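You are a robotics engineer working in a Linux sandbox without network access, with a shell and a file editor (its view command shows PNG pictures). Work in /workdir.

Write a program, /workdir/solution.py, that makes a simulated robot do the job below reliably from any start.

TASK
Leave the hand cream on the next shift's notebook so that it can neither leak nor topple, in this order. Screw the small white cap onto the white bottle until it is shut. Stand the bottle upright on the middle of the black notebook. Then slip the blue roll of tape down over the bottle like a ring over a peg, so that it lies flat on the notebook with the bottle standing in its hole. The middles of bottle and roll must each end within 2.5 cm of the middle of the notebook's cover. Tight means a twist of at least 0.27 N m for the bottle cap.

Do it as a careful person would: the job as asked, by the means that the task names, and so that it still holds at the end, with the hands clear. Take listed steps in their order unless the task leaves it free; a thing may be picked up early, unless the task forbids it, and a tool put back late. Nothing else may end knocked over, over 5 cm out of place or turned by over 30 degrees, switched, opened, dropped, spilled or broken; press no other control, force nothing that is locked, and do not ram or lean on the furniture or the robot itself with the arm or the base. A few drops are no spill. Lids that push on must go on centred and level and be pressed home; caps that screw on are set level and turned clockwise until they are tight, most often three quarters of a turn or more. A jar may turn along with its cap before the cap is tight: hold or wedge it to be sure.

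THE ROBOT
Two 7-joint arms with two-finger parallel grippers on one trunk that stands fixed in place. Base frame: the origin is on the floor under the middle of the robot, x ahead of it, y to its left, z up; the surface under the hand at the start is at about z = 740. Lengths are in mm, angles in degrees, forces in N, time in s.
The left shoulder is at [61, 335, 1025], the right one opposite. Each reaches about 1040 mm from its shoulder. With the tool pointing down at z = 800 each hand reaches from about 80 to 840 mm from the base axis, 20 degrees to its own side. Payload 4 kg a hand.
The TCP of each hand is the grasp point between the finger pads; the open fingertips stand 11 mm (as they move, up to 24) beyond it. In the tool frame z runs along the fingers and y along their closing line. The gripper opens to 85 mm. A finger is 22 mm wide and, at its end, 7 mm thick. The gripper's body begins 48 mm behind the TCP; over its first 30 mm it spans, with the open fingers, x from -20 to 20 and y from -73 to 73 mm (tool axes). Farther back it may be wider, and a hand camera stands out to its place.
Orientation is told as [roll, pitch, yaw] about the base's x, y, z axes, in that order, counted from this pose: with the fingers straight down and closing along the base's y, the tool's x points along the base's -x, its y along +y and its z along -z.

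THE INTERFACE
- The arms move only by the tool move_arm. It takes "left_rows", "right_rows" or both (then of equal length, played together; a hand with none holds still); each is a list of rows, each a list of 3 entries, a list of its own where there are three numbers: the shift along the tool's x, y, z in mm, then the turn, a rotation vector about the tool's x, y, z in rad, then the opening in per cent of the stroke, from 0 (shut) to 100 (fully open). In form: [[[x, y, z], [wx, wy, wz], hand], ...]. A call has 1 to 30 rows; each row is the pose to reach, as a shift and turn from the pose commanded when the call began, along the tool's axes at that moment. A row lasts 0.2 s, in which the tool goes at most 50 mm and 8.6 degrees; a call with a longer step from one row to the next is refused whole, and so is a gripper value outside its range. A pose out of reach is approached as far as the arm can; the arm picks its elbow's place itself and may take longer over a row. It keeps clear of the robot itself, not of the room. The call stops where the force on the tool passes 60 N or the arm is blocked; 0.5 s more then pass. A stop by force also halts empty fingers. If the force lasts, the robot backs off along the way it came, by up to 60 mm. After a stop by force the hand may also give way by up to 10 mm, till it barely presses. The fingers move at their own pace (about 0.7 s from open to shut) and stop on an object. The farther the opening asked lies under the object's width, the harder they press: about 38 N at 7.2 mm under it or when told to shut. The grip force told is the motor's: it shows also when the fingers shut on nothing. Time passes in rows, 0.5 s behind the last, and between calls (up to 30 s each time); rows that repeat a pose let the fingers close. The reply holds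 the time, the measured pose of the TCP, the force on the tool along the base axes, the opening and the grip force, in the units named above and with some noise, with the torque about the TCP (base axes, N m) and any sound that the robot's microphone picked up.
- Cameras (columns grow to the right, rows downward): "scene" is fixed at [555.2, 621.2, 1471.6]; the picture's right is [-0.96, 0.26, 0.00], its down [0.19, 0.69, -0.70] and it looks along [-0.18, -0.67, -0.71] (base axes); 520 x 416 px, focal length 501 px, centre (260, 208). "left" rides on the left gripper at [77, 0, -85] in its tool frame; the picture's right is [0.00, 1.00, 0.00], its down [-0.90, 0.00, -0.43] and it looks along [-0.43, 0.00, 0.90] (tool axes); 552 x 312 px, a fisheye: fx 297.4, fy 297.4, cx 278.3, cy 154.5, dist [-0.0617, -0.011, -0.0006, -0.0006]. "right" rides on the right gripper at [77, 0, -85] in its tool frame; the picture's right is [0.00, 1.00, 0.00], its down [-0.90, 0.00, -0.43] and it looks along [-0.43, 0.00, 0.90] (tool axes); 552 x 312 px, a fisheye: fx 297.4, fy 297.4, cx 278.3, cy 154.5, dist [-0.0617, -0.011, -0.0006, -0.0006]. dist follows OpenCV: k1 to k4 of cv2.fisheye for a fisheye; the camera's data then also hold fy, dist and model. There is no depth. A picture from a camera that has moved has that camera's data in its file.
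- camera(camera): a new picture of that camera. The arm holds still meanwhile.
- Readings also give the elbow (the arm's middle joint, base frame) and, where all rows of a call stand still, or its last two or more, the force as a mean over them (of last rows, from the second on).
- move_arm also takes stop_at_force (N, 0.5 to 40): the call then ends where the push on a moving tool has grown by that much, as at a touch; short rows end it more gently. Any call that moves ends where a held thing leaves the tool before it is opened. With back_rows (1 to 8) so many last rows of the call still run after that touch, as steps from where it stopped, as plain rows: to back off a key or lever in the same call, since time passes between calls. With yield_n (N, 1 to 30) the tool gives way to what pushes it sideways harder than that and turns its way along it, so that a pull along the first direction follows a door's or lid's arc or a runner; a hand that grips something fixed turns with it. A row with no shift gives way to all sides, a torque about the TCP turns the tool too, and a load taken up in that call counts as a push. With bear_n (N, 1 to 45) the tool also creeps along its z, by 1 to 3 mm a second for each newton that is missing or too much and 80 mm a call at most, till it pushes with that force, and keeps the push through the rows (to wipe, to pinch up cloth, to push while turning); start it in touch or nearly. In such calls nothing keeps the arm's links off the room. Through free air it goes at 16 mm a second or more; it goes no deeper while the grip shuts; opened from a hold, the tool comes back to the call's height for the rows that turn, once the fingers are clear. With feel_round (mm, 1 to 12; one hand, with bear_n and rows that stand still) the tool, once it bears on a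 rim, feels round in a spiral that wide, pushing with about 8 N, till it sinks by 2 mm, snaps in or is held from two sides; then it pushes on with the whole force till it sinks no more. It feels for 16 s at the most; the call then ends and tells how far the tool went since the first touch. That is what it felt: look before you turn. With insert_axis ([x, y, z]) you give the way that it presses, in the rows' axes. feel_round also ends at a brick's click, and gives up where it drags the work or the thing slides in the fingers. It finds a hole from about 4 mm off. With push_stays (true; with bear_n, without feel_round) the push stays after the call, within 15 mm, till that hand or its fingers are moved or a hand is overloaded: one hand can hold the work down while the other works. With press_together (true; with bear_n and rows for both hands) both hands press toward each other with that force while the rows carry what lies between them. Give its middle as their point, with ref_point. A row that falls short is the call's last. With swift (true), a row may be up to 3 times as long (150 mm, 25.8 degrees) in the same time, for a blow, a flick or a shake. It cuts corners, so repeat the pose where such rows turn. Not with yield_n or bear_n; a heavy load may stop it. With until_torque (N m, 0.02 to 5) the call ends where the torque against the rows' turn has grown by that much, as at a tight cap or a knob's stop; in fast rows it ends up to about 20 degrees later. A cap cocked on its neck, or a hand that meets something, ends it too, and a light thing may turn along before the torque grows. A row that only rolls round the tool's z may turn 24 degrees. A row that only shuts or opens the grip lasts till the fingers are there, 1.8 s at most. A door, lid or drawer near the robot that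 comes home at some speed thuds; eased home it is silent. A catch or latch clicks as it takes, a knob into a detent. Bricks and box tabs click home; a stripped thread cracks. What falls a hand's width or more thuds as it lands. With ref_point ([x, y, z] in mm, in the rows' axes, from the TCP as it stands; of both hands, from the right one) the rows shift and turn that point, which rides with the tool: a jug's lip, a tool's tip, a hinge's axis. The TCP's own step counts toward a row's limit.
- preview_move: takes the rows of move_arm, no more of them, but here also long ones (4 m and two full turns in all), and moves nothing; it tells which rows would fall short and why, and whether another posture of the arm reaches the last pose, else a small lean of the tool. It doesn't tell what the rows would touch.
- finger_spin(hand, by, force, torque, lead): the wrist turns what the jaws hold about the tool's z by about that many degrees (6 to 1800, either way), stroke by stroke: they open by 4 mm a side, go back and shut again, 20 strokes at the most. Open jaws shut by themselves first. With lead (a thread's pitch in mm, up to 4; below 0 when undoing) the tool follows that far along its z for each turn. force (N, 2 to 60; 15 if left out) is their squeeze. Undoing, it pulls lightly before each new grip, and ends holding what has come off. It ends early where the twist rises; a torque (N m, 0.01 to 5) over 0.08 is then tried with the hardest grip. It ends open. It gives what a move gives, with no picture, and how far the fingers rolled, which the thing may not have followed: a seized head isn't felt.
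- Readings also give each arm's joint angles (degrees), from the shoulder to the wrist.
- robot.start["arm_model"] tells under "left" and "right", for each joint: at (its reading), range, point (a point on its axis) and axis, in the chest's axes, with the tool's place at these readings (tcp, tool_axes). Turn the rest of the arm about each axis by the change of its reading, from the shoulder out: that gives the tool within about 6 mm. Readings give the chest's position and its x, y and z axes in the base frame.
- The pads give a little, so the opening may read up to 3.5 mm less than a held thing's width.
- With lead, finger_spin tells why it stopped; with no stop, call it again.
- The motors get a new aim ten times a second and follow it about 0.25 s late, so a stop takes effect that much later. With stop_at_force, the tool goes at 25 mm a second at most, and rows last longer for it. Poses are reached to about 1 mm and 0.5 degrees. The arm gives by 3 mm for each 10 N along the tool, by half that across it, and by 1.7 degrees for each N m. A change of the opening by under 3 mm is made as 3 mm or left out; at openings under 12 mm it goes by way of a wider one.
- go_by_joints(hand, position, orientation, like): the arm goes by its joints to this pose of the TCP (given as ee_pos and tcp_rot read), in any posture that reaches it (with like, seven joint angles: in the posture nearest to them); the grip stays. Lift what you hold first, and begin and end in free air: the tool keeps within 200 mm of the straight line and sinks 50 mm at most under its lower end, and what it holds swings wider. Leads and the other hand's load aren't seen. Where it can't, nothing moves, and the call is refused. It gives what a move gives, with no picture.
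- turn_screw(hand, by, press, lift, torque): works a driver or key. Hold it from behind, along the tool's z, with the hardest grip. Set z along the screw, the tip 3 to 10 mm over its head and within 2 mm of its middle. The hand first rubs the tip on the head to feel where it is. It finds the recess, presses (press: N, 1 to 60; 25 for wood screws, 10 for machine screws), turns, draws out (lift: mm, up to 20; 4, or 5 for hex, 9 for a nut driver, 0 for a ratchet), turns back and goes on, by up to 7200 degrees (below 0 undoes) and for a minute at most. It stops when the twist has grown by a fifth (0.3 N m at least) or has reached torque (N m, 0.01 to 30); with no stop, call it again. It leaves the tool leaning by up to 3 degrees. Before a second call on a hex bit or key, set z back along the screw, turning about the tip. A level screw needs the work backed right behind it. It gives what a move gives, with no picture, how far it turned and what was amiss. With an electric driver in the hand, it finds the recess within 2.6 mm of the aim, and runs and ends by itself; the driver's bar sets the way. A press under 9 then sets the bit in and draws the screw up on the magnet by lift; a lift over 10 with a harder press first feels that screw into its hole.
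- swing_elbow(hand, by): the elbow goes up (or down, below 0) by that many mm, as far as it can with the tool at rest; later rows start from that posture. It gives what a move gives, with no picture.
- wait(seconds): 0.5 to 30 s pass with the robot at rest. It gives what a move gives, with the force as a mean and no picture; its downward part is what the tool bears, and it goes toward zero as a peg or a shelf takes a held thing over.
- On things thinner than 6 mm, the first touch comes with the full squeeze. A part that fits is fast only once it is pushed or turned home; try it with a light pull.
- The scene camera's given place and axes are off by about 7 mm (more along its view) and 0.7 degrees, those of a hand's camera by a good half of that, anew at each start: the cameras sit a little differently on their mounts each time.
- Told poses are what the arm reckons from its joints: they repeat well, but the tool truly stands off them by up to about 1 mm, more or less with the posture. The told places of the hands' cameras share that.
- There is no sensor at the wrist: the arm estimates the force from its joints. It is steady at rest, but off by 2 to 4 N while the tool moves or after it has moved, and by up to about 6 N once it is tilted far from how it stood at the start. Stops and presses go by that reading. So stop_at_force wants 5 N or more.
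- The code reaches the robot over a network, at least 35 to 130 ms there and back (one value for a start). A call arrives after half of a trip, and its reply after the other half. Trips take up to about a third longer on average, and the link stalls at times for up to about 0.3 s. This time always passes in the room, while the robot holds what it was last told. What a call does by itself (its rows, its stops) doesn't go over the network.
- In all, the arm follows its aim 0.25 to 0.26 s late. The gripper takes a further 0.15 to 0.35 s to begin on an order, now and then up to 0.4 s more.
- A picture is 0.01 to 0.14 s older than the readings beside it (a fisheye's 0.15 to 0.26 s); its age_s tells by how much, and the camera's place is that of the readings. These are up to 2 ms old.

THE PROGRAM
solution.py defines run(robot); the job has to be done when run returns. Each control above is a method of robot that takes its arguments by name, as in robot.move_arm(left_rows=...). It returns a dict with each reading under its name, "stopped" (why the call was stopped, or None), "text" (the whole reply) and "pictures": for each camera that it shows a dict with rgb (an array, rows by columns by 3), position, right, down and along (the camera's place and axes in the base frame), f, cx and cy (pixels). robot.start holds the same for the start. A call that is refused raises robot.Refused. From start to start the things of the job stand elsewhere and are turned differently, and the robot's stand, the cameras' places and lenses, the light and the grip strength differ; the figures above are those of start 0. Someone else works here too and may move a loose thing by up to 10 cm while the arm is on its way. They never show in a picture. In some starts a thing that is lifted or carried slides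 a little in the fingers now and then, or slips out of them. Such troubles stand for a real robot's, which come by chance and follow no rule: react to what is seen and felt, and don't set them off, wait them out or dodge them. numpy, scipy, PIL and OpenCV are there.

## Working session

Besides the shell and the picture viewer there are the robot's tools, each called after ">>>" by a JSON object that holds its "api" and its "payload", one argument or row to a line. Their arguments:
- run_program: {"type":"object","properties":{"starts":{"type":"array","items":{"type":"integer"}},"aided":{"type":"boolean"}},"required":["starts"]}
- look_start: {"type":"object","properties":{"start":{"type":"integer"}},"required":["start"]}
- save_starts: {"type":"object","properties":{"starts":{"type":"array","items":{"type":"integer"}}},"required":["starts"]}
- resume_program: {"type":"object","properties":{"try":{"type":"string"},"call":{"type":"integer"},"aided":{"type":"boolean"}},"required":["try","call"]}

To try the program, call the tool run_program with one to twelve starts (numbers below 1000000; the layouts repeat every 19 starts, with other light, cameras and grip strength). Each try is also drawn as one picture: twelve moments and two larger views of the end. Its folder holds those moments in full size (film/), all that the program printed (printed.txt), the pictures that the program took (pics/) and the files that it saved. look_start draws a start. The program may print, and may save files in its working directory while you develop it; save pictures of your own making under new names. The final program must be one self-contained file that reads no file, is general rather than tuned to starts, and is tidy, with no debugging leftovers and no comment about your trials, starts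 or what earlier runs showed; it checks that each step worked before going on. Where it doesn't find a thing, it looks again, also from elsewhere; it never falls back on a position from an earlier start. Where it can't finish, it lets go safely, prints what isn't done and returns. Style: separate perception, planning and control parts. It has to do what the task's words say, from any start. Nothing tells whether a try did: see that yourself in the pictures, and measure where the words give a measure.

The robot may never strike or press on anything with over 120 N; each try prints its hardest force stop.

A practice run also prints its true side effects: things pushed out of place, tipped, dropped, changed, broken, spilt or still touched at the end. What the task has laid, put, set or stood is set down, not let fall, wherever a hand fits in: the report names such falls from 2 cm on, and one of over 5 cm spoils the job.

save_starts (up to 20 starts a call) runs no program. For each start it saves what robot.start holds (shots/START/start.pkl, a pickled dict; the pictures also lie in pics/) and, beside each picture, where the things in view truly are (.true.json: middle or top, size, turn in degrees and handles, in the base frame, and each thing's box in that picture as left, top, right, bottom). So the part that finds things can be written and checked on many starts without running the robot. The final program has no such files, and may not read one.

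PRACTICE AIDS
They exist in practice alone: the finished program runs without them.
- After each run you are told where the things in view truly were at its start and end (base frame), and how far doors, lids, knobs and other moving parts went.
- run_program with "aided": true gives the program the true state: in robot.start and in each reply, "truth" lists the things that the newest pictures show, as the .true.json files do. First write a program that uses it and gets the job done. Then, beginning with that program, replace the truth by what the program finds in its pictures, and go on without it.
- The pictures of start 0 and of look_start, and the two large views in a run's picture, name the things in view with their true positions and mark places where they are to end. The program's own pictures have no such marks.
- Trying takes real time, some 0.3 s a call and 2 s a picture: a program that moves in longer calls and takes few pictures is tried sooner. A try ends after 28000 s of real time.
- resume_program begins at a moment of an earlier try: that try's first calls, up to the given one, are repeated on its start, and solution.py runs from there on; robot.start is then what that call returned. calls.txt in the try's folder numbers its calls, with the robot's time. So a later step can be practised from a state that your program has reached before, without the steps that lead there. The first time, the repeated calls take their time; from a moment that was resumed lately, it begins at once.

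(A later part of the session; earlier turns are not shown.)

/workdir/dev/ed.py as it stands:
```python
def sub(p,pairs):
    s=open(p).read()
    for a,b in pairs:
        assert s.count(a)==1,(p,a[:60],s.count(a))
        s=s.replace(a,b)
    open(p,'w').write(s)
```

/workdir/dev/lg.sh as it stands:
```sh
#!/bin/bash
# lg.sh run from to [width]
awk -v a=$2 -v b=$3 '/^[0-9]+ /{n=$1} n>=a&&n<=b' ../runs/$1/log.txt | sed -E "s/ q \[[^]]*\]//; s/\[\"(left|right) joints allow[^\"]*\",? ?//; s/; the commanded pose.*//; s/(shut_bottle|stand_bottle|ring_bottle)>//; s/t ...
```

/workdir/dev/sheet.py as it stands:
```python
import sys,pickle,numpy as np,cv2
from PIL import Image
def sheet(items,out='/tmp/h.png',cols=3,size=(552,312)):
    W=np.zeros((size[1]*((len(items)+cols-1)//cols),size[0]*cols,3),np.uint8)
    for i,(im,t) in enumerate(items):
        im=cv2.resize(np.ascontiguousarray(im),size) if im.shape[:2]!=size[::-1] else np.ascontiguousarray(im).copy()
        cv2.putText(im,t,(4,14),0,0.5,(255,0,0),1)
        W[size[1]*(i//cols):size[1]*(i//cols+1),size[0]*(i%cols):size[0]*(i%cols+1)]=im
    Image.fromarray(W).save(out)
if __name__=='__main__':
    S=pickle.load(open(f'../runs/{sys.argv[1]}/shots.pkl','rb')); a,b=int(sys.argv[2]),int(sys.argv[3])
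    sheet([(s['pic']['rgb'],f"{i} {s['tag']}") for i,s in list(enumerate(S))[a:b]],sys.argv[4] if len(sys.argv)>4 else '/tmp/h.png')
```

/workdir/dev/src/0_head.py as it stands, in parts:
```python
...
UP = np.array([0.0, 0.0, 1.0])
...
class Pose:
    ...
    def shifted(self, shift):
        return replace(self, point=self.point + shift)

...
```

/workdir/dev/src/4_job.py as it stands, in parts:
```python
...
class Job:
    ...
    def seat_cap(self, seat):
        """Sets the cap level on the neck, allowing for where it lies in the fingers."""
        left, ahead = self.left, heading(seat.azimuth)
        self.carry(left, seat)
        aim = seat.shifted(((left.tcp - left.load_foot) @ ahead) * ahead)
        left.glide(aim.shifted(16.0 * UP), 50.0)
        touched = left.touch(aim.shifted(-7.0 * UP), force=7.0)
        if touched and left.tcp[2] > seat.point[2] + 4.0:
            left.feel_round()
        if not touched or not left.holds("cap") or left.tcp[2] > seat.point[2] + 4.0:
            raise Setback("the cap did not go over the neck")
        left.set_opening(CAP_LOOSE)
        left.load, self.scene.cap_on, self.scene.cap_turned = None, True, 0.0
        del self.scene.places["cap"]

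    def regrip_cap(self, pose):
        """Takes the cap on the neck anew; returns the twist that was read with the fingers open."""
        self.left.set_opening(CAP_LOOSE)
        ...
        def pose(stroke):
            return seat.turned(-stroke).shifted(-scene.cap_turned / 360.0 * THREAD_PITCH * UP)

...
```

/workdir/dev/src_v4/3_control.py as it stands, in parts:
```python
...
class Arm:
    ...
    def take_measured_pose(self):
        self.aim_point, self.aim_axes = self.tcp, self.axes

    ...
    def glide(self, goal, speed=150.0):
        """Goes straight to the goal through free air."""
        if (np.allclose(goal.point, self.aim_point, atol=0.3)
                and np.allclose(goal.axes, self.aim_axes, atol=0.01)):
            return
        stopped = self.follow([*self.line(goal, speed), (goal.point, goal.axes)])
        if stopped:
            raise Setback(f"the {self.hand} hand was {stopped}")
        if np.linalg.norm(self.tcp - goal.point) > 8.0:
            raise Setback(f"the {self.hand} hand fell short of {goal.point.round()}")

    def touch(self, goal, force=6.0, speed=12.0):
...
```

```bash
cd /workdir/dev; for r in 012_start56 012_start54; do n=$(awk '/^[0-9]+ /{n=$1} /Trying again: the (bottle|right)/{m=n; if (FILENAME ~ /56/) exit} END{print m}' ../runs/$r/log.txt); echo $r $n; ./lg.sh $r $((n-4)) $((n+3)) 190 | grep -v 'T cap'; done
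```

```text
012_start56 49
45 PIC 14 right carry>check_hold>load_seen>view
track mouth [-0.1 -0.   0. ] 0.81
      T bottle [247,108,813] tilt 0 yaw 52.0
46 carry mo r 84.9 [248.8,102.9,822.1] [-0.3,67.9,-62] F [-3.9,-2.4,-0.3] gap 37.2  
47 PIC 15 right carry>check_hold>load_seen>view
track mouth [-0.1  0.1  0. ] 0.8
      T bottle [276,66,768] tilt 75 yaw 27.0
48 carry mo r 86.0 [261.3,111.4,821.7] [-0.1,67.9,-65.5] F [-3.4,-1.4,-0.2] gap 36.9  
      T bottle [279,58,771] tilt 77 yaw 26.0
49 PIC 16 right carry>check_hold>load_seen>view
track mouth [ 5.  -7.1  0. ] 0.05
Trying again: the bottle has slid in the fingers.
      T bottle [253,45,759] tilt 90 yaw -165.0
50 let_go>set_down mo r 86.6 [261.3,111.3,821.6] [-0.1,67.9,-65.4] F [-3.4,-1.5,-0.2] gap 0.0 stopped in row 1 (right hand): the held thing left the tool
    note bottle [258.4 117.9 740. ] err [ 5.4 72.9]
      T bottle [215,35,759] tilt 90 yaw -165.0
51 let_go>release mo r 87.7 [261.3,111.3,821.7] [-0.1,67.9,-65.4] F [-3.5,-1.5,-0.1] gap 24.7  
52 let_go>release mo r 88.7 [261.4,110.4,821.7] [-0.1,67.9,-65.5] F [-3.3,-1.1,0.3] gap 24.7  
012_start54 211
207 fetch_roll mo r 309.5 [464.1,-464.4,767.6] [-0.1,44.9,-120.1] F [2.2,-2.4,-0.1] gap 44.8  
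208 fetch_roll>grip mo r 311.4 [464,-464.5,767.9] [0,44.9,-120] F [2.4,-1.9,1.1] gap 20.6  
209 PIC 52 right lift>load_seen>view
track roll [ 0.3 -2.2  0. ] 0.98
      T roll [428,-438,874] tilt 0 yaw 42.0
210 lift mo r 315.1 [463.6,-464.9,889.4] [0,44.9,-120] F [3.2,0.3,-1.1] gap 20.6  
      T roll [478,-303,752] tilt 0 yaw 54.0
211 carry mo r 317.9 [526.3,-298.1,889.3] [-0.1,44.8,-107.1] F [3.6,-3.3,0.8] gap 0.0 stopped in row 12 (right hand): the held thing left the tool
Trying again: the right hand was stopped in row 12 (right hand): the held thing left the tool
212 let_go>release mo r 319.1 [526.2,-298,889.5] [0,44.9,-107] F [3.8,-3,0.7] gap 8.0  
213 let_go>release mo r 320.1 [525.9,-297.6,900.4] [0,44.8,-107] F [3,-1.8,-0.5] gap 8.0  
```

```bash
cd /workdir/dev; for r in 012_start48 016_start86; do n=$(awk '/^[0-9]+ /{n=$1} /Trying again: the bottle has slid/{print n; exit}' ../runs/$r/log.txt); echo $r $n; ./lg.sh $r $((n-4)) $((n+4)) 160 | grep -v 'T cap'; done
```

```text
012_start48 43
      T bottle [299,141,800] tilt 0 yaw -30.0
40 carry mo r 80.4 [302.4,133.6,809.3] [0.3,68,-64.7] F [2.4,-0.6,-1.4] gap 37.5  
41 PIC 13 right carry>check_hold>load_seen>view
track mouth [-0.4  0.1  0. ] 0.83
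      T bottle [311,148,782] tilt 0 yaw -26.0
42 carry mo r 81.5 [312.3,143,808.5] [0.3,68,-69.8] F [1.9,-2.3,-0.4] gap 36.4  
43 PIC 14 right carry>check_hold>load_seen>view
track mouth [ 3.6 -5.7  0. ] 0.06
Trying again: the bottle has slid in the fingers.
44 let_go>set_down mo r 82.7 [312.1,143,808.5] [0.3,68,-69.8] F [2.3,-1.9,0.4] gap 36.4 stopped in row 2 (right hand): the force on the tool changed by as much 
    note bottle [309.8 150.  740. ] err [-0.2  2. ]
45 let_go>release mo r 83.9 [312.1,143,808.5] [0.3,68,-69.8] F [2.3,-1.7,-0.3] gap 61.6  
46 let_go>release mo r 85.9 [323.1,111.5,822.2] [0.3,68,-69.7] F [3,-0.9,0.2] gap 61.6  
47 let_go>release mo r 87.7 [323.4,111.6,900] [0.3,68,-69.7] F [2.4,-2,0.5] gap 61.6  
016_start86 180
176 PIC 43 right carry>check_hold>load_seen>view
track lid [-0.1  0.2  0. ] 0.89
      T bottle [417,137,810] tilt 1 yaw -72.0
177 carry mo r 278.9 [417,128.3,819.3] [1.3,68,-84.9] F [2.7,-2.4,0.1] gap 36.5  
178 PIC 44 right carry>check_hold>load_seen>view
track lid [-0.6  0.2  0. ] 0.87
      T bottle [425,121,810] tilt 2 yaw -72.0
179 carry mo r 280.0 [424.6,115.3,819.1] [1.1,68,-86.4] F [4.1,-2,0.6] gap 36.5  
180 PIC 45 right carry>check_hold>load_seen>view
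track lid [-0.1 -4.4  0. ] 0.92
Trying again: the bottle has slid in the fingers.
      T bottle [425,121,791] tilt 2 yaw -72.0
181 let_go>set_down mo r 282.1 [424.4,115.3,800.8] [1.2,68,-86.3] F [2.2,-2.5,-0.4] gap 36.5  
      T bottle [425,121,782] tilt 2 yaw -72.0
182 let_go>set_down mo r 284.3 [424.5,115.6,791.5] [1.2,68,-86.3] F [3.3,-2.3,2.1] gap 36.5 stopped in row 8 (right hand): the force on the tool changed by as m
    note bottle [424.4 123.3 740. ] err [-0.6  2.3]
      T bottle [425,122,781] tilt 0 yaw -72.0
183 let_go>release mo r 285.7 [424.5,115.6,791.5] [1.2,68,-86.3] F [3.3,-2.3,1.7] gap 61.5  
184 let_go>release mo r 288.8 [427.9,39.6,821.9] [1.2,68,-86.3] F [3.4,-3.5,1] gap 61.5  
```

```bash
cd /workdir/dev; export OMP_NUM_THREADS=1 OPENBLAS_NUM_THREADS=1; python - <<'EOF'
from ed import sub
sub('src/3_control.py',[
('''        if np.linalg.norm(self.tcp - goal.point) > 8.0:
''','''        if np.linalg.norm(self.tcp - goal.point) > 8.0:
            self.take_measured_pose()
'''),
])
sub('src/4_job.py',[
('''        del self.scene.places["cap"]
''','''        del self.scene.places["cap"]
        left.glide(left.pose.shifted(6.0 * UP), 50.0)   # only a free hand shows its commanded pose
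        left.take_measured_pose()
'''),
])
EOF
timeout 400 python mock.py 0 57 | tail -3; ./build.sh
```

```text
bad 0 of 57
1768 ../solution.py
```

>>> {"api": "run_program", "payload": {
  "starts": [120,121,122,123,124,125],
  "aided": true
}}

```text
start 120: the program ran to its end; ended at 538 s after 267 calls; force stops 0; side effects: none; picture: runs/022_start120/film.png
truly, at the start (base frame, mm): hand cream bottle middle [475.0, -14.0, 781.0], turned -89.0 degrees; notebook middle [693.0, -170.0, 746.0], turned 99.0 degrees; masking tape middle [632.0, -363.0, 752.0], turned 58.0 degrees; bottle cap middle [560.0, 220.0, 747.0], turned 90.0 degrees
truly, at the end (base frame, mm): hand cream bottle middle [475.0, -14.0, 781.0], turned -89.0 degrees; notebook middle [693.0, -170.0, 746.0], turned 99.0 degrees; masking tape middle [632.0, -363.0, 752.0], turned 58.0 degrees; bottle cap middle [476.0, -93.0, 747.0], turned -122.0 degrees
Trying again: the left hand was stopped (left hand): the held thing left the tool; the commanded pose is now t
Trying again: the cap is not where it was.
Trying again: the cap is not where it was.
Trying again: the cap is not where it was.
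Trying again: the cap is not where it was.
Trying again: the cap is not where it was.
Trying again: the cap is not where it was.
Trying again: the cap is not where it was.
Trying again: the cap is not where it was.
Trying again: the cap is not where it was.
Trying again: the cap is not where it was.
Trying again: the cap is not where it was.
Trying again: the cap is not where it was.
Trying again: the cap is not where it was.
Trying again: the cap is not where it was.
Trying again: the cap is not where it was.
Trying again: the cap is not where it was.
Trying again: the cap is not where it was.
Trying again: the cap is not where it was.
Trying again: the cap is not where it was.
Stopping: there were too many setbacks.
Not done: the cap is not screwed tight; the bottle does not stand on the middle of the notebook; the roll does not lie round the bottle.
SUM calls 267 pics 80 time 537.7 wall 814.0 mount [-0.5 -1.   2.5  0.  -0.   0.1] [ 2.2 -1.9 -5.4  0.   0.   0. ]

start 121: the program ran to its end; ended at 384 s after 260 calls; force stops 0; side effects: none; picture: runs/022_start121/film.png
truly, at the start (base frame, mm): hand cream bottle middle [722.0, 257.0, 781.0], turned 110.0 degrees; notebook middle [541.0, -43.0, 746.0], turned -133.0 degrees; masking tape middle [701.0, -358.0, 752.0], turned 128.0 degrees; bottle cap middle [560.0, 320.0, 747.0], turned 90.0 degrees
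truly, at the end (base frame, mm): hand cream bottle middle [542.0, -45.0, 794.0], turned 155.0 degrees; notebook middle [541.0, -43.0, 746.0], turned -133.0 degrees; masking tape middle [536.0, -51.0, 765.0], turned -173.0 degrees; bottle cap middle [542.0, -45.0, 832.0], turned -153.0 degrees
Trying again: the cap has slid in the fingers.
Trying again: the roll has slid in the fingers.
Done: the cap is tight, the bottle stands 2 mm and the roll lies 9 mm from the notebook's middle.
SUM calls 260 pics 71 time 384.0 wall 822.0 mount [ 2.5  2.5  2.2 -0.1  0.1  0.2] [-2.3 -4.4 -2.7  0.   0.   0. ]

start 122: the program ran to its end; ended at 282 s after 183 calls; force stops 0; side effects: none; picture: runs/022_start122/film.png
truly, at the start (base frame, mm): hand cream bottle middle [474.0, -51.0, 781.0], turned -3.0 degrees; notebook middle [677.0, 98.0, 746.0], turned 146.0 degrees; masking tape middle [245.0, -209.0, 752.0], turned -164.0 degrees; bottle cap middle [510.0, 270.0, 747.0], turned 90.0 degrees
truly, at the end (base frame, mm): hand cream bottle middle [678.0, 98.0, 794.0], turned -45.0 degrees; notebook middle [677.0, 98.0, 746.0], turned 146.0 degrees; masking tape middle [672.0, 92.0, 765.0], turned 77.0 degrees; bottle cap middle [678.0, 98.0, 832.0], turned -177.0 degrees
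Done: the cap is tight, the bottle stands 1 mm and the roll lies 8 mm from the notebook's middle.
SUM calls 183 pics 46 time 282.4 wall 766.0 mount [ 0.4  3.2  0.7 -0.1 -0.  -0.6] [-0.2  1.   2.2  0.   0.   0. ]

start 123: the program ran to its end; ended at 257 s after 175 calls; force stops 0; side effects: none; picture: runs/022_start123/film.png
truly, at the start (base frame, mm): hand cream bottle middle [459.0, 190.0, 781.0], turned 99.0 degrees; notebook middle [483.0, -123.0, 746.0], turned 132.0 degrees; masking tape middle [643.0, -383.0, 752.0], turned -43.0 degrees; bottle cap middle [510.0, 270.0, 747.0], turned 90.0 degrees
truly, at the end (base frame, mm): hand cream bottle middle [482.0, -122.0, 794.0], turned 100.0 degrees; notebook middle [483.0, -123.0, 746.0], turned 132.0 degrees; masking tape middle [490.0, -124.0, 765.0], turned -14.0 degrees; bottle cap middle [482.0, -122.0, 833.0], turned -129.0 degrees
Done: the cap is tight, the bottle stands 1 mm and the roll lies 8 mm from the notebook's middle.
SUM calls 175 pics 50 time 257.0 wall 766.0 mount [ 0.1  1.8 -6.1 -0.  -0.  -0.1] [ 3.3 -1.1  2.8  0.   0.   0. ]

start 124: the program ran to its end; ended at 568 s after 362 calls; force stops 0; side effects: none; picture: runs/022_start124/film.png
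truly, at the start (base frame, mm): hand cream bottle middle [288.0, 132.0, 781.0], turned -25.0 degrees; notebook middle [628.0, -217.0, 746.0], turned 27.0 degrees; masking tape middle [333.0, -299.0, 752.0], turned -131.0 degrees; bottle cap middle [510.0, 220.0, 747.0], turned 90.0 degrees
truly, at the end (base frame, mm): hand cream bottle middle [628.0, -214.0, 794.0], turned -112.0 degrees; notebook middle [628.0, -217.0, 746.0], turned 27.0 degrees; masking tape middle [634.0, -220.0, 765.0], turned -132.0 degrees; bottle cap middle [628.0, -214.0, 833.0], turned -128.0 degrees
Trying again: the left hand was stopped in row 13 (left hand): the held thing left the tool; the commanded pos
Trying again: the bottle has slid in the fingers.
Trying again: the bottle has slid in the fingers.
Trying again: the roll has moved.
Done: the cap is tight, the bottle stands 0 mm and the roll lies 9 mm from the notebook's middle.
SUM calls 362 pics 101 time 567.3 wall 774.0 mount [ 4.1  0.9 -0.2 -0.   0.1  0.1] [ 1.6 -1.9  4.4  0.   0.   0. ]

start 125: the program ran to its end; ended at 266 s after 197 calls; force stops 0; side effects: none; picture: runs/022_start125/film.png
truly, at the start (base frame, mm): hand cream bottle middle [583.0, 300.0, 781.0], turned 71.0 degrees; notebook middle [329.0, -18.0, 746.0], turned 38.0 degrees; masking tape middle [515.0, -425.0, 752.0], turned -101.0 degrees; bottle cap middle [510.0, 220.0, 747.0], turned 90.0 degrees
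truly, at the end (base frame, mm): hand cream bottle middle [331.0, -17.0, 794.0], turned 133.0 degrees; notebook middle [329.0, -18.0, 746.0], turned 38.0 degrees; masking tape middle [341.0, -17.0, 765.0], turned -38.0 degrees; bottle cap middle [331.0, -17.0, 833.0], turned -138.0 degrees
Done: the cap is tight, the bottle stands 0 mm and the roll lies 11 mm from the notebook's middle.
SUM calls 197 pics 62 time 265.9 wall 770.0 mount [ 1.8  2.1 -1.7 -0.   0.  -0.2] [ 0.6 -0.2 -4.   0.   0.   0. ]
```

```bash
cd /workdir/dev; cp final_v4.py ../solution.py; export OMP_NUM_THREADS=1; n=$(awk '/^[0-9]+ /{n=$1} /Trying/{print n; exit}' ../runs/022_start120/log.txt); ./lg.sh 022_start120 $((n-1)) $((n+42)) 260 | sed -E 's/Sighting\(foot=array//g; s/,lie=.upright.\)//g; s/([0-9]\.[0-9]{2})[0-9]+/\1/g' | head -70
```

```text
50 fetch_cap>lift mo l 96.5 [559.9,220.8,876.6] [0.2,0,-120.2] F [0.4,-1.2,0.6] gap 29.1  
      T cap [473,-91,750] tilt 170 yaw -141.0
51 seat_cap>carry>travel go l 99.9 [505.4,39.7,876.3] [0,-0.2,-86.5] F [-0.4,-0.8,1] gap 0.0 stopped (left hand): the held thing left the tool
Trying again: the left hand was stopped (left hand): the held thing left the tool
      T cap [476,-93,747] tilt 180 yaw -122.0
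52 let_go>release mo l 101.0 [506.4,41.6,876] [0,-0.1,-86.4] F [0.6,-0.6,1.3] gap 24.8  
53 let_go>release mo l 102.0 [505.9,41.3,899.7] [0,-0.1,-86.4] F [0.3,-0.1,1.1] gap 24.8  
54 let_go>release mo l 103.6 [505.9,41.3,899.5] [0,-0.1,-86.4] F [0.3,0,1] gap 85.2  
    note bottle [474.4 -12.8 740. ] err [0.4 1.2]
55 let_go>release mo r 104.8 [474.2,-19.9,791.3] [0,67.9,-90] F [1.4,0.6,3.2] gap 62.3  
56 let_go>release mo r 107.8 [474.3,-96.9,822.5] [0.1,67.9,-89.9] F [1.5,1.2,2.4] gap 62.3  
57 let_go>release mo r 109.5 [474.2,-96.2,901] [0,67.9,-89.9] F [2.4,2.2,2.3] gap 62.3  
62 PIC 16 left search>look>view
lie ([472.1, -9.6,740. ]),turn=6.07e-15,score=0.93,support=0.52 None
lie None None
64 PIC 17 left search>look>view
lie ([472.5,-13. ,740. ]),turn=-4.72e-15,score=0.81,support=0.69 None
lie None None
67 PIC 18 left search>look>view
lie None None
lie None None
70 PIC 19 left search>look>view
lie ([471.8,-12.5,740. ]),turn=-2.88e-15,score=0.73,support=0.58 None
lie None None
72 PIC 20 left search>look>view
lie ([472.5,-11.9,740. ]),turn=-7.16e-15,score=0.96,support=0.72 None
lie ([473.4,-92.2,740. ]),turn=-3.95e-15,score=0.99,support=0.80 None
hollow 0.55
    note cap [473.4 -92.2 740. ] upside down 0 err [-2.6  0.8]
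75 PIC 21 left check_lies>inspect_lie>measure>look>view
lie ([472.9,-13.1,740. ]),turn=-3.93e-15,score=1,support=0.88 None
    note bottle [472.9 -13.1 740. ] err [-2.1  0.9]
lie ([473.9,-92.2,740. ]),turn=-1.36e-15,score=0.94,support=0.88 None
hollow 0.52
78 PIC 22 left check_lies>inspect_lie>measure>look>view
lie None None
Trying again: the cap is not where it was.
79 let_go>release mo l 179.1 [444.8,-125.6,899.9] [0.1,20.1,-129.8] F [-0.4,-0.3,0.9] gap 85.2  
83 PIC 23 left search>look>view
lie None None
85 PIC 24 left search>look>view
lie ([474.2,-93.2,740. ]),turn=-4.57e-15,score=0.85,support=0.61 ([474.8,-88.4,740. ]),turn=np.float64(72.06),score=0.86,support=0.48
hollow 0.71
    note cap [474.2 -93.2 740. ] upside down 0 err [-1.8 -0.2]
88 PIC 25 left check_lies>inspect_lie>measure>look>view
lie None None
Trying again: the cap is not where it was.
89 let_go>release mo l 197.9 [445.6,-126.4,900.5] [-0.1,20.1,-129.9] F [2.3,-0.5,1.5] gap 85.2  
93 PIC 26 left search>look>view
lie None None
```

```bash
cd /workdir/dev; export OMP_NUM_THREADS=1; python sheet.py 022_start120 20 26
```

```text
(no output)
```

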